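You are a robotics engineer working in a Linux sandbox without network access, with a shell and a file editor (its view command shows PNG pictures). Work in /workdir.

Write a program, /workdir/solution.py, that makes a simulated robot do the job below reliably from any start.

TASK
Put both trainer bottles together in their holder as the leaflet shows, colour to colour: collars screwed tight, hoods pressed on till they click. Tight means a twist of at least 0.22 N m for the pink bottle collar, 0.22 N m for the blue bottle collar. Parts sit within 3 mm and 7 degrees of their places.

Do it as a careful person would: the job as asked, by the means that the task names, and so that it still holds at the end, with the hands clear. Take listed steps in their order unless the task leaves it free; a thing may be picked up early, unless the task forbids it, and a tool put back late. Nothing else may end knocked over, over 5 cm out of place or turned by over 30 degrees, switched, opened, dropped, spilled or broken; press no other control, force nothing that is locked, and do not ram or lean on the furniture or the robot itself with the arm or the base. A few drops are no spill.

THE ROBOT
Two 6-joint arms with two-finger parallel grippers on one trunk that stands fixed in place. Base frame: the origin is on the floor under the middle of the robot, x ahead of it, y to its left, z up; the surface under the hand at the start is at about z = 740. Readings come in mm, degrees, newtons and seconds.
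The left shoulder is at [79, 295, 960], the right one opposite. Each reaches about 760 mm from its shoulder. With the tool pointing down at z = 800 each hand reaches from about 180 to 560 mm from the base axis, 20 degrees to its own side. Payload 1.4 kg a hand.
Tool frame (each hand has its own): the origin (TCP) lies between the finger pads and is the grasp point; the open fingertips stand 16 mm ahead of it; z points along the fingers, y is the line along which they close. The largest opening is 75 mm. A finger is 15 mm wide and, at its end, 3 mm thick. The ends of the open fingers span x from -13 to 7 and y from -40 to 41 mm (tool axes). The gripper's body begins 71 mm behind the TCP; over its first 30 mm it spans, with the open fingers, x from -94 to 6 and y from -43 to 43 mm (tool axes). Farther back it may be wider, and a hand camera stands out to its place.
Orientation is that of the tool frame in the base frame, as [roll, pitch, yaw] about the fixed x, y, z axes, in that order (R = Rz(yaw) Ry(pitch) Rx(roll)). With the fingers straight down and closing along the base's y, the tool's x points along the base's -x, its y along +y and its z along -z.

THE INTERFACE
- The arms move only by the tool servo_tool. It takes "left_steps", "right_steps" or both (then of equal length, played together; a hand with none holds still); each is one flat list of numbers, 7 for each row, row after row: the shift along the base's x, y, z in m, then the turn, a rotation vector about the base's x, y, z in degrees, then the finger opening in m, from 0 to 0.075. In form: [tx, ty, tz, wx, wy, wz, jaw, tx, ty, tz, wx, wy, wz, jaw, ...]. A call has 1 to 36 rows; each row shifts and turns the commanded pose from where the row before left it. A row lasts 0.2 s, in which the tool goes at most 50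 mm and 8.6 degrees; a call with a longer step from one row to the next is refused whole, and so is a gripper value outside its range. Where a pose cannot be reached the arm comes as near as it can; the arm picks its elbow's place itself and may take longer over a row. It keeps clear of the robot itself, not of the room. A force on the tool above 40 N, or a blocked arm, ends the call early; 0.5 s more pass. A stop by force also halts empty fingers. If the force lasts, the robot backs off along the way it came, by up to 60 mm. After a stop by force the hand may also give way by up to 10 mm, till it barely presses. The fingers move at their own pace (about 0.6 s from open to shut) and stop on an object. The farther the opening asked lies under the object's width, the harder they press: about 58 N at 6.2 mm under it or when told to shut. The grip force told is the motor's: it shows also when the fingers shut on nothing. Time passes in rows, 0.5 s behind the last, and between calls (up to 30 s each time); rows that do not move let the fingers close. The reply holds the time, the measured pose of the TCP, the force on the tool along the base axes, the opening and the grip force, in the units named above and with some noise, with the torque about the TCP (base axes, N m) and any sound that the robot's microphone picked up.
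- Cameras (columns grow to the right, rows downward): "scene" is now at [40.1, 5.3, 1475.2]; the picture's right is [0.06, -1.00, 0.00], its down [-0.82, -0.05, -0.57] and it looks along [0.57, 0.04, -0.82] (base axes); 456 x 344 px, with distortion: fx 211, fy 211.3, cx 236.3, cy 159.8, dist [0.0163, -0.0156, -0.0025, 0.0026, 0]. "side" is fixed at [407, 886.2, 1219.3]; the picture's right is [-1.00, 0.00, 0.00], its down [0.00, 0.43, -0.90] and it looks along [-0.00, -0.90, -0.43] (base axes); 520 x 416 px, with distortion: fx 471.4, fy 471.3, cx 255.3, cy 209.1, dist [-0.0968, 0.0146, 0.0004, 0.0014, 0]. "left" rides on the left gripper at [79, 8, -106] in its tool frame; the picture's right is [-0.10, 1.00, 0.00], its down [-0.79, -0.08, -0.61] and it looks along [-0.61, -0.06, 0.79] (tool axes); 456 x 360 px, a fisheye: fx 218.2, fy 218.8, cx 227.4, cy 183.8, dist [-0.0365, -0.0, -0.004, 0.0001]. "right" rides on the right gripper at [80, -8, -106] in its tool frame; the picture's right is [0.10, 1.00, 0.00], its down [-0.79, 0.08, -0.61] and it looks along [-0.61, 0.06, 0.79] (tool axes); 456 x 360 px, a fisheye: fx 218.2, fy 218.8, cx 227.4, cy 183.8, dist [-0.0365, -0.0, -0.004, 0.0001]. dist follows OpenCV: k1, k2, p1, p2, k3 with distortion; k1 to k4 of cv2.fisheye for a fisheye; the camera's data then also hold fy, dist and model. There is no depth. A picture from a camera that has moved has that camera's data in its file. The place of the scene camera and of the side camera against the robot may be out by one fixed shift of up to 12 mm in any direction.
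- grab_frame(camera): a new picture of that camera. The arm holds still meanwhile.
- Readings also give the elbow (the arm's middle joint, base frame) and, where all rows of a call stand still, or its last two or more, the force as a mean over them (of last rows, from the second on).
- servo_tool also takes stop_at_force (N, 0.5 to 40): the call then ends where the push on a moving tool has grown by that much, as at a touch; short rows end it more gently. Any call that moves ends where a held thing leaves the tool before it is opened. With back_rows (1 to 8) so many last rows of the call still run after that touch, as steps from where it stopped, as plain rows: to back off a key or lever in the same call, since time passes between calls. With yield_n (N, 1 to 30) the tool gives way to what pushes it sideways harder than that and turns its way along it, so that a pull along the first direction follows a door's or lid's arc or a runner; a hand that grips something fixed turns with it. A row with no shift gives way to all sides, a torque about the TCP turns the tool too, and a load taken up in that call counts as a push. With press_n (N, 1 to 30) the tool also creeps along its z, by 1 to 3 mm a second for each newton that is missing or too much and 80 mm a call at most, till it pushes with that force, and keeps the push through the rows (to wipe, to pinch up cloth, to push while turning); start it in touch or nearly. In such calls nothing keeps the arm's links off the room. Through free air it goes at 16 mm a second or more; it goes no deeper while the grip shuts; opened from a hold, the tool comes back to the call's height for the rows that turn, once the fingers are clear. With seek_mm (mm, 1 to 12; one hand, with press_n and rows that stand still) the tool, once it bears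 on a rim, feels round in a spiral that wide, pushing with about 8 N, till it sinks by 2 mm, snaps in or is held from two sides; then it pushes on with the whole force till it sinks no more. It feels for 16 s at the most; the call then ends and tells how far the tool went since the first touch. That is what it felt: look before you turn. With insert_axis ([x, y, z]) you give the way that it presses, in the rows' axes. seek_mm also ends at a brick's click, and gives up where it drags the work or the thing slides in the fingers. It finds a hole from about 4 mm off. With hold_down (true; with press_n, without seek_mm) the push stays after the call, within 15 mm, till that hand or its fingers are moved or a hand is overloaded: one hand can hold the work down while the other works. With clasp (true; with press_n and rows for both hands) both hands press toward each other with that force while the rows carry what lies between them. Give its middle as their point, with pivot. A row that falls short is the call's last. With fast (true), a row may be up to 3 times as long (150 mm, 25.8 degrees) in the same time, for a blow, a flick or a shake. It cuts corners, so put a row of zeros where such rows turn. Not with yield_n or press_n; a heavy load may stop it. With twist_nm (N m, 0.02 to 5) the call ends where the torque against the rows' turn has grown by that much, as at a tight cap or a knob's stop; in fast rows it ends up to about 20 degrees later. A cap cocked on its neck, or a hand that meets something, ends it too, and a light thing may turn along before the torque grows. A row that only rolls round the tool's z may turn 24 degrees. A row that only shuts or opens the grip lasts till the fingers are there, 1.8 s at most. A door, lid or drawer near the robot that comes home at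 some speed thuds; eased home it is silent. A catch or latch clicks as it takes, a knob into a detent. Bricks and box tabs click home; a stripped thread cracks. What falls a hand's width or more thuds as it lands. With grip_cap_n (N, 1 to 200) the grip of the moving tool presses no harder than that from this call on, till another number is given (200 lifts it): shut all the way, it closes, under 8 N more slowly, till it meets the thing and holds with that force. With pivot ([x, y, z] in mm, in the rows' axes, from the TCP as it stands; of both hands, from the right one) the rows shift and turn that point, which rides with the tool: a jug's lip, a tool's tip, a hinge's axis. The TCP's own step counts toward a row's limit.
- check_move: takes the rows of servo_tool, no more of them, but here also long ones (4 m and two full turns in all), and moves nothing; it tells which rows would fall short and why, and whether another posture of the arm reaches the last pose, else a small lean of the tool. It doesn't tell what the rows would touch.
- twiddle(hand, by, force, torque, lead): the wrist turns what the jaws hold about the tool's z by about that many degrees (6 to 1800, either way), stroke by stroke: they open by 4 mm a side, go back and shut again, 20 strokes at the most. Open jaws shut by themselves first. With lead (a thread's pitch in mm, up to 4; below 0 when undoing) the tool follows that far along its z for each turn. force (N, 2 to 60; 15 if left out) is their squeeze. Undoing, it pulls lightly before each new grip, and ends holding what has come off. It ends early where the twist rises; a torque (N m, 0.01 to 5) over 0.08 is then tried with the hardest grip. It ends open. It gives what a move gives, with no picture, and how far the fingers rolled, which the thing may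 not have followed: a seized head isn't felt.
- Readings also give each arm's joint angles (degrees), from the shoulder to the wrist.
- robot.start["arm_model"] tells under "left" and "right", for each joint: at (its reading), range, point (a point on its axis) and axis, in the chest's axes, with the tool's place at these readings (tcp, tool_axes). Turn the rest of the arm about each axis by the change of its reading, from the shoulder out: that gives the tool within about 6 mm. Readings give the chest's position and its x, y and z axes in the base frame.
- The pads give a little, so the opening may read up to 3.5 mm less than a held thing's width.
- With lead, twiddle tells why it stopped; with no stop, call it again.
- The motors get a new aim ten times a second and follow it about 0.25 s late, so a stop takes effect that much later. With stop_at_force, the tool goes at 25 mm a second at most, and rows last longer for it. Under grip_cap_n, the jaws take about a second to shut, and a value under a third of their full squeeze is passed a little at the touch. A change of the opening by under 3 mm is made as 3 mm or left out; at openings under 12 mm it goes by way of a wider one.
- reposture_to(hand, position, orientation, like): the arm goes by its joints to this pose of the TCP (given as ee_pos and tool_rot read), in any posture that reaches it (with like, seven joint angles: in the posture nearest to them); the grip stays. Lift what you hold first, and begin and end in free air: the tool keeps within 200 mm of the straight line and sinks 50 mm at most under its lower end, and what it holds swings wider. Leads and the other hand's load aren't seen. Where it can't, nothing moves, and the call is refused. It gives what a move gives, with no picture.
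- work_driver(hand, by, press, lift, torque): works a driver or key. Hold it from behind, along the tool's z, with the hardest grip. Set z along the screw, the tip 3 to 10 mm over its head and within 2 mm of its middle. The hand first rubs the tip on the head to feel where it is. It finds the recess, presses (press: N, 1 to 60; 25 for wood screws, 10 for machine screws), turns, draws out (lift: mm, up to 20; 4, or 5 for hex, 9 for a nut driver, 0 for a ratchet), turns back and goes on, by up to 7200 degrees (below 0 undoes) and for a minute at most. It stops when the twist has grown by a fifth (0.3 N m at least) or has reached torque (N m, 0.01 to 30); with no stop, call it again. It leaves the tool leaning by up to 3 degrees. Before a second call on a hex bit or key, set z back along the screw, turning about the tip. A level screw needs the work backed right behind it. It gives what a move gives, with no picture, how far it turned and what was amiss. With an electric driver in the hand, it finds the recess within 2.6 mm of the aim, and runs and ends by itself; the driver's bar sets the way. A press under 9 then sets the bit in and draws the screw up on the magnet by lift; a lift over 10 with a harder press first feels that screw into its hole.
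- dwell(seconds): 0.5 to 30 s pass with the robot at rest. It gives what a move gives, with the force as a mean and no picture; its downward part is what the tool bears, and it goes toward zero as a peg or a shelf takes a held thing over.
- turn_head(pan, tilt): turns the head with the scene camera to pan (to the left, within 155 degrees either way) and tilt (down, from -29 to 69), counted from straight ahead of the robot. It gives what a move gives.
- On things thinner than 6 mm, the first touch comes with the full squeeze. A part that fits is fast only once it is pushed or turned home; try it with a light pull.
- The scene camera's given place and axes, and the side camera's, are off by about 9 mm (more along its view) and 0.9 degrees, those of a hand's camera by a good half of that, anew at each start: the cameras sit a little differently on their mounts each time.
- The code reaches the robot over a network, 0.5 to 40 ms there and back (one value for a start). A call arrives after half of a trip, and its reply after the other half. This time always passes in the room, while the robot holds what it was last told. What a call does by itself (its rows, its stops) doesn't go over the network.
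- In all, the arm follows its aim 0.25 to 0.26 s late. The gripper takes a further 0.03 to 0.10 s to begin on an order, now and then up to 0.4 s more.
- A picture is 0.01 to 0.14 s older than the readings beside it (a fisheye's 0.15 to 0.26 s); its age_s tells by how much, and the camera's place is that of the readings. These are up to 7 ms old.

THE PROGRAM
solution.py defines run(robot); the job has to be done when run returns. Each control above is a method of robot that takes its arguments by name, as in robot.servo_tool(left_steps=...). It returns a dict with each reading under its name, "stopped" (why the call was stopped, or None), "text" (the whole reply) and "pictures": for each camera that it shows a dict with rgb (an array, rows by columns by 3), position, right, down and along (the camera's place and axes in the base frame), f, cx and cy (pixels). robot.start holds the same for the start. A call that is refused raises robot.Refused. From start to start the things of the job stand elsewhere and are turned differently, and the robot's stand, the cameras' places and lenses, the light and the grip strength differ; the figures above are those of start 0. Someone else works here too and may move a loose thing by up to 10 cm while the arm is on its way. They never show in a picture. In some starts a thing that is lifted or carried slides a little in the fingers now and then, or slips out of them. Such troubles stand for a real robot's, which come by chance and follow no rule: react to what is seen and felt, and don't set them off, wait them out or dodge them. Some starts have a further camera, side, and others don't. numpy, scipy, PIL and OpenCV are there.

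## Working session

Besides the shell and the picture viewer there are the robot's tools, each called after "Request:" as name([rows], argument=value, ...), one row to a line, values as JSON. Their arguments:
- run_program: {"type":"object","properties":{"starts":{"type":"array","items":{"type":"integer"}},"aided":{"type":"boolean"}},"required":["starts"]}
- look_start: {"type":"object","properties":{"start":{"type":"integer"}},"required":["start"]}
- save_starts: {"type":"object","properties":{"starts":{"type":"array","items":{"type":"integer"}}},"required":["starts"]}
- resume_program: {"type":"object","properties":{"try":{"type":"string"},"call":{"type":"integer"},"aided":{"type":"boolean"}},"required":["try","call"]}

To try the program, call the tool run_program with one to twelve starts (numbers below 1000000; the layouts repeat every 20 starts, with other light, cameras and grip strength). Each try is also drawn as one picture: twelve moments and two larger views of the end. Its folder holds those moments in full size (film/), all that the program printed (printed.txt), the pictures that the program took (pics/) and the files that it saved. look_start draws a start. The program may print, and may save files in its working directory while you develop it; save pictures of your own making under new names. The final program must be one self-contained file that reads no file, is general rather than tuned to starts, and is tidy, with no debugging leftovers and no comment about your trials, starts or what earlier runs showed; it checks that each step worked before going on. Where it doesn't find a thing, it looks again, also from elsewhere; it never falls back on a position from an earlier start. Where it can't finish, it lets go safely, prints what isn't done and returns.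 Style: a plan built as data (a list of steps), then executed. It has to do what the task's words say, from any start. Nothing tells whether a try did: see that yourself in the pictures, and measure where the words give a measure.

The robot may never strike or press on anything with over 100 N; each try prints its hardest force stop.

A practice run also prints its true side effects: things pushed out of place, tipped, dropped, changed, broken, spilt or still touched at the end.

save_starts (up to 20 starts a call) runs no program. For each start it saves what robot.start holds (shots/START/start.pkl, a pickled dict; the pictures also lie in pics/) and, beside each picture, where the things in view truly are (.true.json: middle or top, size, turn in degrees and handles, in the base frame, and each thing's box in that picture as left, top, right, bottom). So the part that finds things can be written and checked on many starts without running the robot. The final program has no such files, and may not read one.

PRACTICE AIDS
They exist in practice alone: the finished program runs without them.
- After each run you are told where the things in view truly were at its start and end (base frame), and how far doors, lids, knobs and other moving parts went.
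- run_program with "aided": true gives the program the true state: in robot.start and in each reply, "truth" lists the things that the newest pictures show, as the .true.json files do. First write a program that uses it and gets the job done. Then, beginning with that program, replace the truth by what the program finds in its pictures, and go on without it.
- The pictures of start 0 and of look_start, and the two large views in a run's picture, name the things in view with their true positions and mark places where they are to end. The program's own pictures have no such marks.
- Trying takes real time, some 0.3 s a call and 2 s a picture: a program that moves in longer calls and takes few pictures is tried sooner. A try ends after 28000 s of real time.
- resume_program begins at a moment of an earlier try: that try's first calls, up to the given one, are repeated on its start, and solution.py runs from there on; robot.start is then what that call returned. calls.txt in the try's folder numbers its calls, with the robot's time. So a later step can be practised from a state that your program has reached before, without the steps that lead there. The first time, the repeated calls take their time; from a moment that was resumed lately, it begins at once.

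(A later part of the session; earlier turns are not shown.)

```bash
cd /workdir; cat src/b_*.py
```

```text
# ---------------------------------------------------------------- the arms and their cameras

FINGER_FRONT, FINGER_TIP = 7.1, 15.5
FINGER_THICKNESS = ([-72, -62, -50, -35, -20, -12, -4, 5, 15], [28, 27.5, 23.35, 17.18, 10.86, 7.49, 5.86, 4.3, 2.5])
FINGER_BACK = ([-72, -45, -35, -25, -15, -5, 5, 15], [-80, -48.12, -40.49, -33.64, -27.12, -20.77, -13.78, -4.33])
LINK_WEIGHTS = np.array([14.4, 9.6, 4.6, 3.9, 6.9])


class Lens:
    """A fisheye lens."""

    def __init__(self, picture):
        self.f = np.array([picture["f"], picture["fy"]])
        self.centre = np.array([picture["cx"], picture["cy"]])
        self.k = np.array(picture["dist"], float)
        self.size = picture["rgb"].shape[:2]
        v, u = np.indices(self.size)
        self.lit = ((np.hypot(u - self.centre[0], v - self.centre[1]) < self.f[0])
                    & (u > 3) & (v > 3) & (u < self.size[1] - 4) & (v < self.size[0] - 4))

    def stretch(self, angle):
        a, k = np.minimum(angle * angle, 2.2), self.k
        return 1 + a * (k[0] + a * (k[1] + a * (k[2] + a * k[3])))

    def project(self, X):
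        r = np.hypot(X[..., 0], X[..., 1]) + 1e-9
        angle = np.arctan2(r, X[..., 2])
        return X[..., :2] * (angle * self.stretch(angle) / r)[..., None] * self.f + self.centre

    def rays(self, pixels):
        m = (pixels - self.centre) / self.f
        angle = r = norm(m)[..., None] + 1e-12
        for _ in range(8):
            angle = r / self.stretch(angle)
        return np.concatenate([m * np.sin(angle) / r, np.cos(angle)], -1)


def sample(image, pixels, how=cv2.INTER_LINEAR):
    pixels = pixels.astype(np.float32)
    return cv2.remap(image, pixels[..., 0], pixels[..., 1], how, borderMode=cv2.BORDER_REPLICATE)


def peaks(score, strength):
    """For each row the column of the best score, and the fraction of a column to the strength's crest."""
    k = score[:, 1:-1].argmax(1) + 1
    a, b, c = (strength[np.arange(len(k)), k + d] for d in (-1, 0, 1))
    return k, np.clip(.5 * (a - c) / np.minimum(a - 2 * b + c, -1e-3), -1, 1)


class Arm:
    """Tells where the tool and its camera truly are at given joint readings.

    The errors x are: joint offsets, sag under gravity, shift and tilt of the arm's foot,
    turn and shift of the camera on its mount, and a small rest that changes with the posture.
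    """
    OFFSET, SAG, FOOT, TILT, MOUNT, REST = (slice(0, 6), slice(6, 10), slice(10, 13), slice(13, 15),
                                            slice(15, 21), slice(21, 27))
    SIZE = 27
    MEAN = np.r_[np.zeros(6), np.radians([.05, .05, .42, .42]), np.zeros(17)]
    SPREAD = np.r_[np.radians([1.5, 1.5, 1.5, 3, 3, 3, .04, .08, .15, .3]), 10, 7, 6,
                   np.radians([.7, .7, .45, .45, .45]), 6, 6, 6, np.radians([.12] * 3), .6, .6, .6]

    def __init__(self, hand, start):
        picture = start["pictures"][hand]
        u, _, v = np.linalg.svd(np.array([picture["right"], picture["down"], picture["along"]], float).T)
        self.hand, self.lens, self.x = hand, Lens(picture), self.MEAN.copy()
        self.nominal_mount = read_pose(start, hand).inverse() @ Pose(u @ v, np.array(picture["position"], float))
        self.q, self.jaw = read_joints(start, hand), start[hand + "_gripper_width"]
        self.white_balance = np.ones(3, np.float32)

    def fit_white_balance(self, shots):
        pixels = np.concatenate([shot.rgb[::3, ::3].reshape(-1, 3) for shot in shots])
        pixels = pixels[pixels.max(1) < 250]
        white = pixels[pixels.min(1) >= np.percentile(pixels.min(1), 92)].mean(0)
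        self.white_balance = (white.mean() / white).astype(np.float32)

    def gravity(self, q):
        """Torques (N m) of the arm's weight on the four joints that sag."""
        tool, points, axes = forward(self.hand, q)
        centres = np.r_[(points[1:4] + points[2:5]) / 2, [points[4], points[4] + 80 * tool.R[:, 2]]]
        arms = np.array([LINK_WEIGHTS[j - 1:] @ (centres[j - 1:] - points[j]) for j in range(1, 5)]) / 1000
        return arms[:, 0] * axes[1:5, 1] - arms[:, 1] * axes[1:5, 0]

    def bend(self, q):
        return self.x[self.OFFSET] + np.r_[0, self.x[self.SAG] * self.gravity(q), 0]

    def foot(self):
        level = Pose(np.eye(3), self.x[self.FOOT])
        return level.turned(expm(np.r_[self.x[self.TILT], 0]), shoulder(self.hand))

    def tool(self, q=None):
        q = self.q if q is None else q
        return (self.foot() @ forward(self.hand, q + self.bend(q))[0]).nudged(self.x[self.REST])

    def mount(self):
        return self.nominal_mount.nudged(self.x[self.MOUNT])

    def camera(self, q=None):
        return self.tool(q) @ self.mount()

    def joints_for(self, pose):
        """The joint readings at which the tool truly has this pose, or None."""
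        true = inverse(self.hand, self.foot().inverse() @ pose.nudged(-self.x[self.REST]))
        return None if true is None else true - self.bend(true - self.x[self.OFFSET])

    def twists(self, q=None):
        """How the tool and the camera move with each of the errors."""
        q = self.q if q is None else q
        tool, points, axes = forward(self.hand, q + self.bend(q))
        J = np.zeros((6, self.SIZE))
        J[:, self.OFFSET] = turns(axes, points + self.x[self.FOOT])
        J[:, self.SAG] = J[:, 1:5] * self.gravity(q)
        J[:, self.FOOT] = shifts(np.eye(3))
        J[:, self.TILT] = turns(np.eye(3)[:2], shoulder(self.hand))
        tool = self.tool(q)
        J[:, self.REST] = np.c_[turns(np.eye(3), tool.p), shifts(np.eye(3))]
        K = J.copy()
        K[:, self.MOUNT] = np.c_[turns(tool.R.T, tool.apply(self.mount().p)), shifts(tool.R.T)]
        return J, K

    def finger_edges(self, jaw, mount):
        """Pixels on the fingers' outline in the hand's own camera, and their outward normals."""
        zo, zi = np.linspace(13, -48, 40), np.linspace(13, -40, 24)
        pixels, normals = [], []
        for side in (1, -1):
            outer = np.c_[FINGER_FRONT + 0 * zo, side * (jaw / 2 + np.interp(zo, *FINGER_THICKNESS)), zo]
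            inner = np.c_[np.interp(zi, *FINGER_BACK), side * jaw / 2 + 0 * zi, zi]
            tip = np.array([[FINGER_FRONT, side * (jaw / 2 + 1.25), FINGER_TIP]] * 4)
            outer, inner, tip = (self.lens.project(mount.local(X)) for X in (outer, inner, tip))
            for line, outward in ((outer, side), (inner, -side)):
                n = np.gradient(line, axis=0)[:, ::-1] * [1, -1]
                pixels.append(line)
                normals.append(n * np.sign(n[:, :1]) * outward)
            pixels.append(tip)
            normals.append(tip - (outer[3] + inner[2]) / 2)
        return np.concatenate(pixels), unit(np.concatenate(normals))

    def fit_mount(self, shots):
        """Places the camera on the hand by the outline of the dark fingers; returns the fit's information."""
        prior = np.diag(self.SPREAD[self.MOUNT] ** -2.)
        greys = [shot.rgb.mean(2, dtype=np.float32) for shot in shots]
        for reach in (26, 22, 18, 12, 8, 5, 3, 2, 2, 2):
            H, b, mount = prior.copy(), -prior @ self.x[self.MOUNT], self.mount()
            for grey, shot in zip(greys, shots):
                U, n = self.finger_edges(shot.jaw, mount)
                t = np.arange(-reach - 3, reach + 3.01, .5)
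                I = sample(grey, U[:, None] + n[:, None] * t[:, None], cv2.INTER_CUBIC)
                rise = I[:, 7:-5] - I[:, 5:-7]
                score = rise * (I[:, 2:-10] < np.median(grey[270:290, 200:250]) + 45)
                k, fraction = peaks(score, rise)
                off = t[6:-6][k] + .5 * fraction
                w = np.clip((score[np.arange(len(k)), k] - 8) / 30, 0, 1) / (1 + (4 * off / reach) ** 2)
                J = np.array([((self.finger_edges(shot.jaw, mount.nudged(e * 1e-4))[0] - U) * n).sum(1) / 1e-4
                              for e in np.eye(6)])
                H += 4 * (J * w) @ J.T / len(shots)
                b += 4 * J @ (w * off) / len(shots)
            self.x[self.MOUNT] += np.linalg.solve(H, b)
        return H

    def gripper_mask(self, jaw, grow):
        """The pixels of the hand's own camera that its gripper covers."""
        mask, z = np.zeros(self.lens.size, np.uint8), np.linspace(16, -72, 23)
        y = np.linspace(-70, 70, 15)
        palm = self.lens.project(self.mount().local(np.c_[FINGER_FRONT + 0 * y, y, -58 + 0 * y]))
        polygons = [np.r_[palm, [[palm[-1, 0], len(mask)], [palm[0, 0], len(mask)]]]]
        for side in (1, -1):
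            outer = np.c_[FINGER_FRONT + 0 * z, side * (jaw / 2 + np.interp(z, *FINGER_THICKNESS)), z]
            for x in (np.interp(z, *FINGER_BACK), FINGER_FRONT + 0 * z):
                inner = np.c_[x, side * jaw / 2 + 0 * z, z]
                polygons.append(self.lens.project(self.mount().local(np.r_[outer, inner[::-1]])))
        for polygon in polygons:
            cv2.fillPoly(mask, [np.round(polygon).astype(np.int32)], 1)
        return cv2.dilate(mask, np.ones((2 * grow + 1,) * 2, np.uint8)) > 0


@dataclass
class Shot:
    """A picture of a hand's camera, with the arm's joints and the opening of its fingers."""
    arm: Arm
    rgb: np.ndarray
    q: np.ndarray
    jaw: float


def matched_rays(shots):
    """Features that two shots share: the shots' numbers and the rays in their cameras."""
    rays, codes, pairs = [], [], []
    for shot in shots:
        free = shot.arm.lens.lit & ~shot.arm.gripper_mask(shot.jaw, 6)
        grey = cv2.cvtColor(shot.rgb, cv2.COLOR_RGB2GRAY)
        keys, code = cv2.SIFT_create(contrastThreshold=.015).detectAndCompute(grey, free.astype(np.uint8))
        small = np.array([key.size < 10 for key in keys])
        rays.append(shot.arm.lens.rays(np.array([key.pt for key in keys])[small] - .25))
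        codes.append(np.sqrt(code[small] / code[small].sum(1, keepdims=True)))
    for i, j in itertools.combinations(range(len(shots)), 2):
        alike = codes[i] @ codes[j].T
        best, two = alike.argmax(1), 1 - np.partition(alike, -2, axis=1)[:, -2:]
        sure = (alike.argmax(0)[best] == np.arange(len(best))) & (two[:, 1] < .6 * two[:, 0])
        if sure.sum() > 12:
            pairs.append((np.full(sure.sum(), i), np.full(sure.sum(), j), rays[i][sure], rays[j][best[sure]]))
    return [np.concatenate(column) for column in zip(*pairs)]


def calibrate(arms, shots):
    """Fits the arms' errors so that the rays of shared features meet; returns their covariance."""
    n, size = len(shots), len(arms) * Arm.SIZE
    prior = np.diag(np.r_[np.tile(Arm.SPREAD, len(arms)), np.tile(Arm.SPREAD[Arm.REST], n)] ** -2.)
    for k, arm in enumerate(arms):
        own = slice(k * Arm.SIZE + Arm.MOUNT.start, k * Arm.SIZE + Arm.MOUNT.stop)
        prior[own, own] = arm.fit_mount([shot for shot in shots if shot.arm is arm])
        arm.fit_white_balance([shot for shot in shots if shot.arm is arm])
    I, J, rays_i, rays_j = matched_rays(shots)
    change, rows = np.zeros(size + 6 * n), np.arange(len(I))
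    for scale in (15, 10, 8, 5, 4, 3, 2, 2, 1.5, 1, 1, .7, .7, .6, .6, .6):
        G, cameras = np.zeros((n, 6, len(change))), []
        for i, shot in enumerate(shots):
            k, rest = arms.index(shot.arm) * Arm.SIZE, slice(size + 6 * i, size + 6 * i + 6)
            cameras.append((shot.arm.tool(shot.q).nudged(change[rest])) @ shot.arm.mount())
            moves = about(cameras[-1].p) @ shot.arm.twists(shot.q)[1]
            G[i, :, k:k + Arm.REST.start], G[i, :, rest] = moves[:, :Arm.REST.start], moves[:, Arm.REST]
        R, C = np.array([c.R for c in cameras]), np.array([c.p for c in cameras])
        a, b, t = np.einsum("nij,nj->ni", R[I], rays_i), np.einsum("nij,nj->ni", R[J], rays_j), C[I] - C[J]
        ta, tb, tt = ((t * v).sum(1, keepdims=True) for v in (a, b, t))
        span = np.sqrt(2 * tt - ta ** 2 - tb ** 2) + 1e-6
        miss = (t * np.cross(a, b)).sum(1, keepdims=True) / span
        f = miss / span
        along = np.cross(a, b) - f * (2 * t - ta * a - tb * b)
        M = np.zeros((len(I), n, 6))
        M[rows, I] = np.c_[np.cross(a, np.cross(b, t)) + f * ta * np.cross(a, t), along] / span
        M[rows, J] = np.c_[np.cross(b, np.cross(t, a)) + f * tb * np.cross(b, t), -along] / span
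        focal, G = arms[0].lens.f[0], G.reshape(6 * n, -1)
        M, miss = focal * M.reshape(len(I), -1), focal * miss[:, 0]
        w = ((tt > 25 ** 2) & (span ** 2 > .1 * tt))[:, 0] / (1 + (miss / scale) ** 2) ** (1 + .5 * (scale < 2))
        w /= (2 * scale) ** 2
        H = G.T @ ((M.T * w) @ M) @ G + prior
        step = -np.linalg.solve(H, G.T @ (M.T @ (w * miss)) + prior @ change)
        change += step
        for k, arm in enumerate(arms):
            arm.x += step[k * Arm.SIZE:(k + 1) * Arm.SIZE]
    return np.linalg.inv(H)[:size, :size]
```

```bash
cd /workdir; cat src/c_*.py
```

```text
# ---------------------------------------------------------------- the parts and their outlines

HIDDEN, WHITE, PAINTED, BORDER = -1, 0, 1, 2
MODEL_ERROR = np.r_[np.radians([1., 1., 1.]), .2, .2, .2]
HUE = dict(pink=[.7, -.7, 0], blue=[-.7, 0, .7], green=[-.55, .8, -.25], yellow=[.55, .25, -.8])


class Shape:
    """A turned part: its section as corners (r, z, paint of the next side), and its handles if it has any."""
    CELLS = 4
    HANDLE_RADIUS = 4.9
    step = .9

    def __init__(self, section, handle=None):
        self.corners = np.array([c[:2] for c in section], float)
        self.paint = np.array([c[2] if len(c) > 2 else PAINTED for c in section])
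        self.sides = np.roll(self.corners, -1, 0) - self.corners
        self.normals = unit(self.sides[:, ::-1] * [1, -1])
        self.handle = None if handle is None else np.array(handle, float)
        extent = self.corners if handle is None else np.r_[self.corners, self.handle + [5, -5]]
        self.low, self.top, self.width = extent[:, 1].min(), extent[:, 1].max(), extent[:, 0].max()
        self.radius = self.corners[:, 0].max()
        self.middle = UP * (self.low + self.top) / 2
        self.bound = np.hypot(self.width, (self.top - self.low) / 2) + 1
        painted = self.corners[(self.paint == PAINTED) | (np.roll(self.paint, 1) == PAINTED)]
        self.mark = UP * np.average(painted[:, 1], weights=painted[:, 0])
        self.grid = np.zeros((int((self.top - self.low + 4) * self.CELLS), int((self.width + 2) * self.CELLS)), np.uint8)
        cv2.fillPoly(self.grid, [self.cell(self.corners)], 2 if (self.paint == WHITE).any() else 1)
        if handle is not None:
            line = cv2.polylines(np.ones_like(self.grid), [self.cell(self.handle)], False, 0)
            self.to_handle = cv2.distanceTransform(line, cv2.DIST_L2, 5) / self.CELLS

    def cell(self, rz_points):
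        return np.round((rz_points - [0, self.low - 2]) * self.CELLS).astype(np.int32)

    def solid(self, X):
        """0 outside the part, 1 inside a painted part, 2 inside a white one."""
        row = np.clip(((X[..., 2] - self.low + 2) * self.CELLS + .5).astype(int), 0, len(self.grid) - 1)

        def column(r):
            return np.minimum((r * self.CELLS + .5).astype(int), self.grid.shape[1] - 1)

        inside = self.grid[row, column(np.hypot(X[..., 0], X[..., 1]))]
        if self.handle is None:
            return inside
        return inside | (np.hypot(self.to_handle[row, column(abs(X[..., 0]))], X[..., 1]) < self.HANDLE_RADIUS)

    def outline(self, eye, step):
        """Edge points as seen from the eye, the normals away from their paint, and their kinds."""
        points, normals, kinds = [], [], []
        away, facing = np.hypot(eye[0], eye[1]) + 1e-9, np.arctan2(eye[1], eye[0])

        def round_axis(r, z, angle):
            return np.c_[r * np.cos(angle + facing), r * np.sin(angle + facing), z + 0 * angle]

        def spread(start, side, spacing):
            count = max(1, int(norm(side) / spacing + .5))
            return start + side * ((np.arange(count) + .5) / count)[:, None]

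        def add(X, N, kind):
            points.append(X)
            normals.append(N)
            kinds.extend([kind] * len(X))

        for i, (r, z) in enumerate(self.corners):
            n0, n1, paint0, paint1 = self.normals[i - 1], self.normals[i], self.paint[i - 1], self.paint[i]
            if r > 1 and HIDDEN not in (paint0, paint1):
                angle = np.linspace(0, 2 * np.pi, int(2 * np.pi * r / step) + 3, endpoint=False)
                front0, front1 = (n[0] * (away * np.cos(angle) - r) + n[1] * (eye[2] - z) for n in (n0, n1))
                if paint0 != paint1:
                    keep, kind = (front0 > 0) & (front1 > 0), BORDER
                    out = self.sides[i] if paint0 else -self.sides[i - 1]
                else:
                    keep, kind, out = (front0 * front1 < 0) & (n0[0] * n1[1] > n0[1] * n1[0]), paint0, n0 + n1
                X = round_axis(r, z, angle[keep])
                N = np.cross(np.cross(UP, X), X - eye)
                add(X, N * np.sign((N * round_axis(*out, angle[keep])).sum(1, keepdims=True)), kind)
            if abs(n1[0]) > .05 and paint1 != HIDDEN and max(r, r + self.sides[i, 0]) > 1:
                c = (r - n1[1] * (eye[2] - z) / n1[0]) / away
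                for angle in (np.arccos(c), -np.arccos(c)) if abs(c) < 1 else ():
                    along = spread(self.corners[i], self.sides[i], step)
                    angles = np.full(len(along), angle)
                    add(round_axis(*along.T, angles), round_axis(*n1, angles), paint1)
        for a, b in zip(self.handle, self.handle[1:]) if self.handle is not None else ():
            along = spread(a, b - a, 1.5 * step)
            for flip in (1, -1):
                X = np.c_[flip * along[:, 0], 0 * along[:, 0], along[:, 1]]
                N = unit(np.cross([flip * (b - a)[0], 0, (b - a)[1]], X - eye))
                add(np.r_[X + N * self.HANDLE_RADIUS, X - N * self.HANDLE_RADIUS], np.r_[N, -N], PAINTED)
        return np.concatenate(points), unit(np.concatenate(normals)), np.array(kinds)


SHAPES = dict(
    well=Shape([(28.1, 8), (32.6, 6.6), (32, 27.6), (28.2, 27.6)]),
    bottle=Shape([(0, 0, WHITE), (25, 0, WHITE), (26.5, 2, WHITE), (26.8, 66.4), (26.8, 78.6, WHITE),
                  (25.8, 88.2, WHITE), (20.2, 94, WHITE), (20.2, 112, WHITE), (17.5, 112, WHITE),
                  (17.5, 90, HIDDEN), (0, 90, HIDDEN)]),
    ring=Shape([(20.5, 0), (26.1, -.3), (26.1, 6.1), (20.3, 6.1)],
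               handle=[(29, 2), (41.5, 1), (46, -3), (52, -16), (50, -37), (41, -54)]),
    straw=Shape([(0, 0, HIDDEN), (3.7, 0, HIDDEN), (3.7, 44, HIDDEN), (3.7, 46), (3.7, 85.6), (20.2, 85.6),
                 (20.2, 88), (7.3, 88), (7.3, 98), (0, 98, HIDDEN)]),
    teat=Shape([(0, 0), (20, 0), (20, 2.7), (16.5, 2.7), (16.5, 10), (14.5, 17), (9.8, 22), (5.6, 28),
                (5.6, 39), (0, 39)]),
    collar=Shape([(21.3, 0), (25.5, 0), (25.9, 18.7), (23.2, 18.7), (23.3, 24.8), (16.3, 24.8), (16.3, 20),
                  (21.3, 20)]),
    hood=Shape([(0, 0), (25.8, 0), (25.3, 18), (23.8, 28), (21.8, 35), (16, 40.5), (8, 43), (0, 44)]),
)
SOFT = dict(teat=11.2)
DISC = Shape([(0, -3), (20, -3), (20, .5), (0, .5)])


class Squeezed:
    """A soft shape, narrowed to a share of its width along a direction."""

    def __init__(self, shape, direction, share):
        self.shape, self.squeeze = shape, np.eye(3) - (1 - share) * np.outer(direction, direction)
        self.relax = np.linalg.inv(self.squeeze)

    def __getattr__(self, name):
        return getattr(self.shape, name)

    def solid(self, X):
        return self.shape.solid(X @ self.relax)

    def outline(self, eye, step):
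        X, N, kind = self.shape.outline(eye @ self.relax, step)
        return X @ self.squeeze, unit(N @ self.relax), kind


class Gripper:
    """A gripper as something that hides edges."""
    middle, bound, step = np.array([-25., 0., -35.]), 110., 1.5

    def __init__(self, jaw):
        self.jaw = jaw

    def solid(self, X):
        x, y, z = X[..., 0], abs(X[..., 1]) - self.jaw / 2, X[..., 2]
        finger = (z < FINGER_TIP + 1.5) & (y > 0) & (y < np.interp(z, *FINGER_THICKNESS) + 1.5)
        palm = (z < -56) & (abs(X[..., 1]) < 70)
        return 3 * ((finger | palm) & (x < FINGER_FRONT + 1.5) & (x > np.interp(z, *FINGER_BACK) - 1.5))


class Part:
    """A part of the job. Its place is in the base frame, or in the tool frame of the arm that holds it."""

    def __init__(self, kind, colour, place=None):
        self.kind, self.colour, self.place = kind, colour, place
        self.paint = dict(straw="green", teat="yellow").get(kind, colour)
        self.arm = None
        self.fitted = False

    def __str__(self):
        return f"{self.colour} {self.kind}"

    @property
    def shape(self):
        if self.arm and self.kind in SOFT:
            return Squeezed(SHAPES[self.kind], self.place.R[1], np.clip((self.arm.jaw + .6) / SOFT[self.kind], .5, 1))
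        return SHAPES[self.kind]

    @property
    def pose(self):
        return self.arm.tool() @ self.place if self.arm else self.place


def tint(pixels, paint):
    """How strongly pixels have a paint's colour: under 0.5 not, over 1 surely. Shade and glare both dull it."""
    r, g, b = pixels[..., 0], pixels[..., 1], pixels[..., 2]
    vivid = np.interp(r + g + b, [0, 280, 450, 765], [.2, 1, 1, .45]).astype(np.float32)
    if paint == "pink":
        return np.minimum((r - g - .8 * np.maximum(g - b, 0)) / vivid / 38, 2 - (g - b) / vivid / 12)
    if paint == "blue":
        return (b - r) / vivid / 33
    if paint == "green":
        return (g - np.maximum(r, b)) / vivid / 28
    return np.min([(np.minimum(r, g) - b) / vivid / 36, (r - g) / vivid / 8 + .5, (r - 40) / 35], 0)


def first_hit(shape, pose, eye, rays):
    """How far the rays run till they meet the shape, and what they meet there."""
    start, rays = pose.local(eye), rays @ pose.R
    closest = rays @ (shape.middle - start)
    near = norm(start + rays * closest[:, None] - shape.middle) < shape.bound
    distance, what = np.full(len(rays), np.inf), np.zeros(len(rays), int)
    if near.any():
        t = (closest[near, None] + np.arange(-shape.bound, shape.bound, shape.step)).astype(np.float32)
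        met = shape.solid(start.astype(np.float32) + rays[near, None].astype(np.float32) * t[..., None]) * (t > 0)
        first = np.arange(len(t)), (met > 0).argmax(1)
        what[near], distance[near] = met[first], np.where(met[first] > 0, t[first], np.inf)
    return distance, what


def enough(outline):
    return (outline[2] != WHITE).sum() >= 15


class View:
    """A shot with its camera's pose and the things that stand in its way, as (shape, pose, paint)."""

    def __init__(self, shot, camera, blockers):
        self.image, self.lens = shot.rgb * shot.arm.white_balance, shot.arm.lens
        self.camera, self.blockers, self.tints = camera, blockers, {}

    def project(self, X):
        return self.lens.project(self.camera.local(X))

    def painted(self, paint):
        if paint not in self.tints:
            self.tints[paint] = np.clip(2 * tint(self.image, paint) - .7, 0, 1) * self.lens.lit
        return self.tints[paint]

    def on_level(self, pixel, height):
        """Where a pixel's ray comes down to a height."""
        ray = self.camera.R @ self.lens.rays(pixel)
        return self.camera.p + ray * (height - self.camera.p[2]) / min(ray[2], -.05)

    def visible(self, part, pose, blockers):
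        """The points of the part's outline that show, in its own frame, with their normals and kinds."""
        eye = self.camera.p
        distance = norm(pose.apply(part.shape.middle) - eye)
        X, N, kind = part.shape.outline(pose.local(eye), max(1.5, distance / 110))
        beside = pose.apply(X + N * max(.8, distance / 200))
        shows = sample(self.lens.lit.view(np.uint8), self.project(beside)[None], cv2.INTER_NEAREST)[0] > 0
        for shape, place, paint in [(part.shape, pose, part.paint)] + blockers:
            k = np.nonzero(shows)[0]
            reach, what = first_hit(shape, place, eye, unit(beside[k] - eye))
            slack = 8 * (kind[k] == BORDER) * (place is pose)
            merges = (what == 1) & (paint == part.paint) & (kind[k] == PAINTED) | (what == 2) & (kind[k] == WHITE)
            shows[k[merges | (reach < norm(beside[k] - eye) - slack)]] = False
        return X[shows], N[shows], kind[shows]

    def trace(self, pose, outline):
        """The outline's pixels, their normals, and how the pixels move along these with a shift of the points."""
        X, N = pose.apply(outline[0]), outline[1] @ pose.R.T
        U = self.project(X)
        G = np.stack([self.project(X + .1 * e) - U for e in np.eye(3)], -1) * 10
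        n = unit(np.einsum("nij,nj->ni", G, np.cross(N, X - self.camera.p))[:, ::-1] * [1, -1])
        n *= np.sign(np.einsum("ni,nij,nj->n", n, G, N))[:, None]
        return U, n, np.einsum("ni,nij->nj", n, G)

    def edges(self, paint, U, n, kind, reach):
        """Pixels from the outline to the picture's edges along the normals, and how sure each one is."""
        t = np.arange(-reach - 3, reach + 3.01, .5)
        line, aside = U[:, None] + n[:, None] * t[:, None], n[:, None, ::-1] * [.7, -.7]
        I = np.maximum(sum(sample(self.image, line + s * aside, cv2.INTER_CUBIC) for s in (1, -1)) / 2, 0)
        light = 100 * (I / 150) ** 1.5
        change = (light[:, 7:-5] - light[:, 5:-7] + .5 * (light[:, 8:-4] - light[:, 4:-8])) / 2
        white, c = (kind == WHITE)[:, None], tint(I, paint)
        strength = np.where(white, norm(change), .35 * norm(change) + 2 * np.maximum(-change @ HUE[paint], 0))
        inner, outer = np.max([c[:, 4:-8], c[:, 2:-10], c[:, :-12]], 0), np.minimum(c[:, 9:-3], c[:, 11:-1])
        sure = np.clip(2.5 * (inner - outer) - .5, 0, 1) * np.clip(3 * inner - 1, 0, 1) * np.clip(2 - 2 * outer, 0, 1)
        sure = np.where(white, .3 * (I[:, 3:-9].min(2) > .8 * I[:, 3:-9].max(2)) * (inner < .5), sure)
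        sure[:, 1:-1] *= (strength[:, 1:-1] >= strength[:, 2:]) & (strength[:, 1:-1] >= strength[:, :-2])
        k, fraction = peaks(np.sqrt(strength) * sure / (1 + (t[6:-6] / reach / 1.3) ** 2), strength)
        best = np.arange(len(k)), k
        return t[6:-6][k] + .5 * fraction, sure[best] * np.clip((strength[best] - 3) / 12, 0, 1)

    def measure(self, part, pose, outline, reach):
        """The share of the outline that the picture bears out, and normal equations for the part's turn and shift.

        They allow for an outline that is drawn a little too wide, and for the error of the part's model.
        """
        X, _, kind = outline
        U, n, G = self.trace(pose, outline)
        off, sure = self.edges(part.paint, U, n, kind, reach)
        support = np.mean((np.minimum(1.5 * sure, 1) * (abs(off) < .6 * reach))[kind != WHITE])
        w = sure / (off ** 2 + (.3 * reach) ** 2) / 2 * np.clip((support - .25) / .2, 0, 1)
        J = np.c_[np.cross(X @ pose.R.T, G), G, kind != WHITE]
        H, g = (J.T * w) @ J, J.T @ (w * off)
        widening = H[:6, 6] / (H[6, 6] + 1 / .3 ** 2)
        H, g = H[:6, :6] - np.outer(widening, H[6, :6]), g[:6] - widening * g[6]
        keep = np.eye(6) - H @ np.linalg.inv(H + np.diag(MODEL_ERROR ** -2.))
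        return support, keep @ H, keep @ g

    def match(self, part, pose, radius):
        """Slides the part on its level to where its paint fits the picture best, within so many pixels."""
        outline = self.visible(part, pose, [])
        if not enough(outline):
            return 0., pose
        U, n, _ = (v[outline[2] != WHITE] for v in self.trace(pose, outline))
        grid = np.arange(-radius, radius + .1, max(1., radius / 14))
        moves = np.stack(np.meshgrid(grid, grid), -1).reshape(-1, 1, 2)
        inner, outer = (sample(self.painted(part.paint), U + moves + d * n) for d in (-1.3, 2.2))
        scores = (inner * (1 - outer)).mean(1)
        mark = pose.apply(part.shape.mark)
        found = self.on_level(self.project(mark) + moves[scores.argmax(), 0], mark[2])
        return scores.max(), pose.moved((found - mark) * [1, 1, 0])

    def patches(self, paint, known):
        """Middles and radii (pixels) of the patches of a paint that none of the known parts accounts for."""
        mask = (self.painted(paint) > .6).astype(np.uint8)
        for part in known:
            if part.paint == paint:
                X, N, kind = part.shape.outline(part.pose.local(self.camera.p), 5.)
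                hull = cv2.convexHull(self.project(part.pose.apply((X + 3 * N)[kind != WHITE])).astype(np.int32))
                cv2.fillConvexPoly(mask, hull, 0)
        _, _, boxes, middles = cv2.connectedComponentsWithStats(mask)
        return [(middle, max(box[2:4]) / 2) for box, middle in zip(boxes[1:], middles[1:]) if box[4] > 40]
```

```bash
cd /workdir; cat src/d_*.py
```

```text
# ---------------------------------------------------------------- what is where

KINDS = ("well", "bottle", "ring", "straw", "teat", "collar", "hood")
COLOURS = ("pink", "blue")
TRAY, PLATE, NECK = 4., 8., 112.
POSTS = dict(ring=(25., 60.), straw=(7., 46.))
POSTS_ON_TRAY, TRAY_HALF, TRAY_RIM = np.array([[45., 55., 0.], [88., -25., 0.]]), np.array([118., 108.]), 12.
REST_HEIGHT = dict(well=0., bottle=TRAY / 2, ring=TRAY + 59.5, straw=TRAY, teat=TRAY, collar=TRAY, hood=TRAY)
WORKSPACE = np.array([[180., -580.], [760., 580.]])
SIGHT = 480.
SURE, SEEN = .6, .45


def spread(tilt, yaw, across, height):
    """Standard deviations of a part's place, from degrees and mm."""
    return np.r_[np.radians([tilt, tilt, yaw]), across, across, height]


class World:
    """A Kalman filter over the arms' errors and the parts' places, fed with the outlines in the pictures."""

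    def __init__(self, start):
        self.arms = {hand: Arm(hand, start) for hand in SIDE}
        self.parts = {(colour, kind): Part(kind, colour) for colour in COLOURS for kind in KINDS}
        self.slot, size = {}, 0
        for thing in [*self.arms.values(), *self.parts.values()]:
            width = Arm.SIZE if isinstance(thing, Arm) else 6
            self.slot[thing], size = slice(size, size + width), size + width
        self.cov = np.diag(np.r_[Arm.SPREAD, Arm.SPREAD, np.ones(6 * len(self.parts))] ** 2)
        self.last_seen = {arm: arm.q for arm in self.arms.values()}
        self.stands, self.trays, self.back = {}, {}, WORKSPACE[1, 0]

    def known(self):
        return [part for part in self.parts.values() if part.place is not None]

    def stack(self, colour):
        """The parts that have been fitted in a well, from the bottom up."""
        return [self.parts[colour, kind] for kind in KINDS if self.parts[colour, kind].fitted]

    def note_fixtures(self):
        """Rings and straws stand on posts, which tell where their trays are; the leaflet leans behind them all."""
        for colour in COLOURS:
            loose = [p for p in self.known() if p.colour == colour and not p.arm and not p.fitted and p.pose.lean < 15]
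            posted = [p for p in loose if p.kind in POSTS and abs(p.pose.p[2] - TABLE - REST_HEIGHT[p.kind]) < 8]
            self.stands.update({p: (*p.pose.p[:2], POSTS[p.kind][0], TABLE + TRAY + POSTS[p.kind][1]) for p in posted})
            small = [p.pose.p for p in loose if p.kind in ("teat", "collar", "hood")]
            if len(posted) == 2 and small:
                ring, straw = (np.r_[p.pose.p[:2], TABLE + TRAY] for p in posted)
                trays = []
                for a, b in (POSTS_ON_TRAY, POSTS_ON_TRAY * [-1, 1, 1]):
                    R = rz(azimuth(straw - ring) - azimuth(b - a))
                    trays.append(Pose(R, ring - R @ a))
                self.trays[colour] = min(trays, key=lambda tray: norm(tray.p - np.mean(small, 0)))
        if self.stands:
            self.back = max(stand[0] for stand in self.stands.values()) + 70

    def sort_by_colour(self, kind):
        """Of two parts that look alike, each goes with the bottle whose other parts are nearer."""
        pair = [self.parts[colour, kind] for colour in COLOURS]
        others = [[p.pose.p for p in self.known() if p.paint == colour and p.kind != "well"] for colour in COLOURS]
        if all(part.place is not None for part in pair) and all(others):
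            if (pair[0].pose.p - pair[1].pose.p) @ (np.mean(others[0], 0) - np.mean(others[1], 0)) < 0:
                for colour, part in zip(COLOURS, pair[::-1]):
                    part.colour, self.parts[colour, kind] = colour, part

    def seat(self, part):
        """The pose of a part when it is home."""
        R = rz(azimuth(self.parts["blue", "well"].pose.p - self.parts["pink", "well"].pose.p))
        if part.kind == "bottle":
            return Pose(R, self.parts[part.colour, "well"].pose.p + UP * PLATE)
        mouth = self.parts[part.colour, "bottle"].pose.apply(UP * NECK)
        return Pose(R, mouth + UP * (HANDLING[part.kind].seat - NECK))

    def calibrate(self, shots):
        size = 2 * Arm.SIZE
        self.cov[:size, :size] = 2 * calibrate(list(self.arms.values()), shots)

    def put(self, part, place, deviations, arm=None):
        """Gives a part a new place, forgetting what was known of the old one."""
        own = self.slot[part]
        part.place, part.arm = place, arm
        self.cov[own, :] = self.cov[:, own] = 0
        self.cov[own, own] = np.diag(deviations ** 2)

    def loosen(self, parts, deviations):
        """Allows for the parts having moved together by about so much."""
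        for a, b in itertools.product(parts, repeat=2):
            self.cov[self.slot[a], self.slot[b]] += np.diag(deviations ** 2)

    def unsettle(self):
        """Allows for the holder having slid on the table, and the bottles in their wells."""
        stacks = [[p for p in self.stack(colour) if not p.arm] for colour in COLOURS]
        self.loosen([self.parts[colour, "well"] for colour in COLOURS] + stacks[0] + stacks[1], spread(0, 0, .8, 0))
        for stack in stacks:
            self.loosen(stack, spread(0, 0, .6, .1))

    def forget_rest(self, arm, q):
        """The rest of an arm's error fades as its posture changes."""
        keep = .97 * np.exp(-np.degrees(norm(q - self.last_seen[arm])) / 25)
        own = slice(self.slot[arm].start + Arm.REST.start, self.slot[arm].stop)
        self.last_seen[arm] = q
        arm.x[Arm.REST] *= keep
        self.cov[own, :] *= keep
        self.cov[:, own] *= keep
        self.cov[own, own] += (1 - keep ** 2) * np.diag(Arm.SPREAD[Arm.REST] ** 2)

    def view(self, shot):
        grippers = [(Gripper(shot.jaw), shot.arm.tool(shot.q), None)]
        if shot.q is shot.arm.q:
            other = self.arms[OTHER[shot.arm.hand]]
            grippers.append((Gripper(other.jaw), other.tool(), None))
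        return View(shot, shot.arm.camera(shot.q), grippers)

    def blockers(self, view, part, pose):
        disc = [(DISC, Pose(np.eye(3), np.r_[pose.p[:2], TABLE + REST_HEIGHT["ring"]]), None)]
        return (view.blockers + [(p.shape, p.pose, p.paint) for p in self.known() if p is not part]
                + disc * (part.kind == "ring" and not part.arm and not part.fitted))

    def relative(self, part, pose, shot, camera_twists):
        """How the part turns and shifts against the camera with each number of the state."""
        J, A = np.zeros((6, len(self.cov))), about(pose.p)
        J[:, self.slot[shot.arm]] -= A @ camera_twists
        J[:, self.slot[part]] = np.eye(6)
        if part.arm:
            J[:, self.slot[part.arm]] += A @ part.arm.twists()[0]
            J[:, self.slot[part]] = np.kron(np.eye(2), part.arm.tool().R)
        return J

    def advance(self, step):
        for arm in self.arms.values():
            arm.x += step[self.slot[arm]]
        for part in self.known():
            part.place = part.place.nudged(step[self.slot[part]])

    def observe(self, shot, parts=None):
        """Corrects arms and parts by a picture; tells for each part in view what share of its outline is there."""
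        for arm in self.arms.values():
            self.forget_rest(arm, shot.q if arm is shot.arm else arm.q)
        view, twists, outlines, reaches, support = self.view(shot), shot.arm.twists(shot.q)[1], {}, {}, {}
        for part in self.known() if parts is None else parts:
            pose = part.pose
            distance = norm(pose.p - view.camera.p)
            if distance < SIGHT:
                J = self.relative(part, pose, shot, twists)[3:]
                doubt = np.sqrt(np.trace(J @ self.cov @ J.T)) * view.lens.f[0] / distance
                reaches[part] = np.clip(2 * doubt, 3, 12), np.clip(1.8 * view.lens.f[0] / distance, 2, 4)
        prior, moved = np.linalg.inv(self.cov), np.zeros(len(self.cov))
        H = prior
        for turn, share in enumerate((1, .7, .45, .3, .2, 0, 0)):
            view.camera, H, g = shot.arm.camera(shot.q), prior.copy(), -prior @ moved
            for part, (first_reach, last_reach) in reaches.items():
                pose = part.pose
                if turn == 0 or turn == 3 and first_reach > 4:
                    outlines[part] = view.visible(part, pose, self.blockers(view, part, pose))
                if enough(outlines[part]):
                    reach = round(max(last_reach, first_reach * share))
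                    support[part], local, pull = view.measure(part, pose, outlines[part], reach)
                    J = self.relative(part, pose, shot, twists)
                    H += J.T @ local @ J
                    g += J.T @ pull
            step = np.linalg.solve(H, g)
            self.advance(step)
            moved += step
        self.cov = np.linalg.inv(H)
        self.cov = (self.cov + self.cov.T) / 2
        return support

    def fit(self, views, part, pose, deviations):
        """Fits a guess to the nearest views that show it; returns the share of its outline that is there, and the pose."""
        outlines = {}
        for view in sorted(views, key=lambda v: norm(v.camera.p - pose.p)):
            if len(outlines) < 5 and norm(view.camera.p - pose.p) < SIGHT:
                outline = view.visible(part, pose, self.blockers(view, part, pose))
                if enough(outline):
                    outlines[view] = outline
        prior, moved, shares = np.diag(deviations ** -2.), np.zeros(6), [0.]
        for reach in (9, 7, 5, 3, 2, 2) if outlines else ():
            shares, Hs, gs = zip(*(view.measure(part, pose, outline, reach) for view, outline in outlines.items()))
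            step = np.linalg.solve(prior + sum(Hs), sum(gs) - prior @ moved)
            pose, moved = pose.nudged(step), moved + step
        counts = [(outline[2] != WHITE).sum() for outline in outlines.values()] or [0]
        return np.dot(shares, counts) / (sum(counts) + 12), pose

    def refit(self, shots, part, guesses, deviations):
        """Gives a part the pose that fits best of those near the guesses; tells whether one did."""
        views = [self.view(shot) for shot in shots]
        share, pose = max((self.fit(views, part, guess, deviations) for guess in guesses), key=lambda fit: fit[0])
        if share > SEEN:
            self.put(part, part.arm.tool().inverse() @ pose if part.arm else pose, deviations / 3, part.arm)
        return share > SEEN

    def guesses(self, view, middle, radius, parts, poses_of):
        """The parts' best places for a patch of their paint, the likeliest first."""
        found = []
        for part in {p.kind: p for p in parts[::-1]}.values():
            matches = [(0., None)]
            for pose in poses_of(part):
                mark = pose.apply(part.shape.mark)
                spot = view.on_level(middle, mark[2])
                distance = norm(spot - view.camera.p)
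                inside = (spot[:2] > WORKSPACE[0]).all() and (spot[:2] < WORKSPACE[1]).all()
                if inside and distance < SIGHT and 10 < radius * distance / view.lens.f[0] < 110:
                    matches.append(view.match(part, pose.moved(spot - mark), radius))
            score, pose = max(matches, key=lambda m: m[0])
            if score > .3:
                found.append((score, part, view.match(part, pose, 4)[1]))
        return sorted(found, key=lambda f: -f[0])[:3]

    def find(self, shots, parts, poses_of, doubt):
        """Looks for parts in the shots and gives those that it finds their places; doubt is the cameras' error in mm."""
        views, options = [self.view(shot) for shot in shots], []
        for part in parts:
            part.place = part.arm = None

        def accept(least):
            for share, like, pose, rest in sorted(options, key=lambda option: -option[0]):
                wanted = [p for p in parts if p.place is None and (p.kind, p.paint) == (like.kind, like.paint)]
                middle = pose.apply(like.shape.mark)
                if wanted and share > least and all(norm(p.pose.apply(p.shape.mark) - middle) > 25 for p in self.known()):
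                    self.put(wanted[0], Pose(pose.R, np.r_[pose.p[:2], rest]), spread(1, 8, 8, 2 if like.kind == "bottle" else .7))

        for view, paint in itertools.product(views, HUE):
            for middle, radius in view.patches(paint, self.known()):
                missing = [p for p in parts if p.place is None and p.paint == paint]
                for _, part, pose in self.guesses(view, middle, radius, missing, poses_of):
                    share, fitted = self.fit(views, part, pose, spread(1.5, 15, 15, doubt))
                    options.append((share - (fitted.p - pose.p)[2] ** 2 / (8 * doubt) ** 2, part, fitted, pose.p[2]))
                accept(.72)
        accept(SEEN)

    def missing(self, shots, parts):
        """Those of the parts that the shots should show and don't."""
        seen = [self.observe(shot) for shot in shots]
        return [p for p in parts if p.place is None or max((s[p] for s in seen if p in s), default=1) < SURE]

    def recheck(self, shots):
        """Finds the parts that are no longer where they were; what stands in the holder goes with it."""
        loose = [p for p in self.parts.values() if not p.arm and not p.fitted]
        for part in loose:
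            self.loosen([part], spread(1, 4, 4, .5))
        gone = self.missing(shots, loose)
        self.find(shots, gone, standing, 4)
        if any(self.parts[colour, "well"].place is None for colour in COLOURS):
            return
        for colour in COLOURS:
            for part in self.stack(colour) if self.parts[colour, "well"] in gone else ():
                seat = self.seat(part).p
                self.put(part, Pose(part.pose.R, np.r_[seat[:2], part.pose.p[2]]), spread(1, 10, 2, 1))
        gone = self.missing(shots, [p for colour in COLOURS for p in self.stack(colour)[-1:] if p.kind != "ring"])
        for part in gone:
            part.fitted = False
        self.find(shots, gone, standing, 4)
        self.note_fixtures()


def standing(part):
    """The poses of a part as it is laid out."""
    yaws = np.arange(0, 180, 22.5) if part.kind == "ring" else [0]
    return [Pose(rz(np.radians(yaw)), UP * (TABLE + REST_HEIGHT[part.kind])) for yaw in yaws]
```

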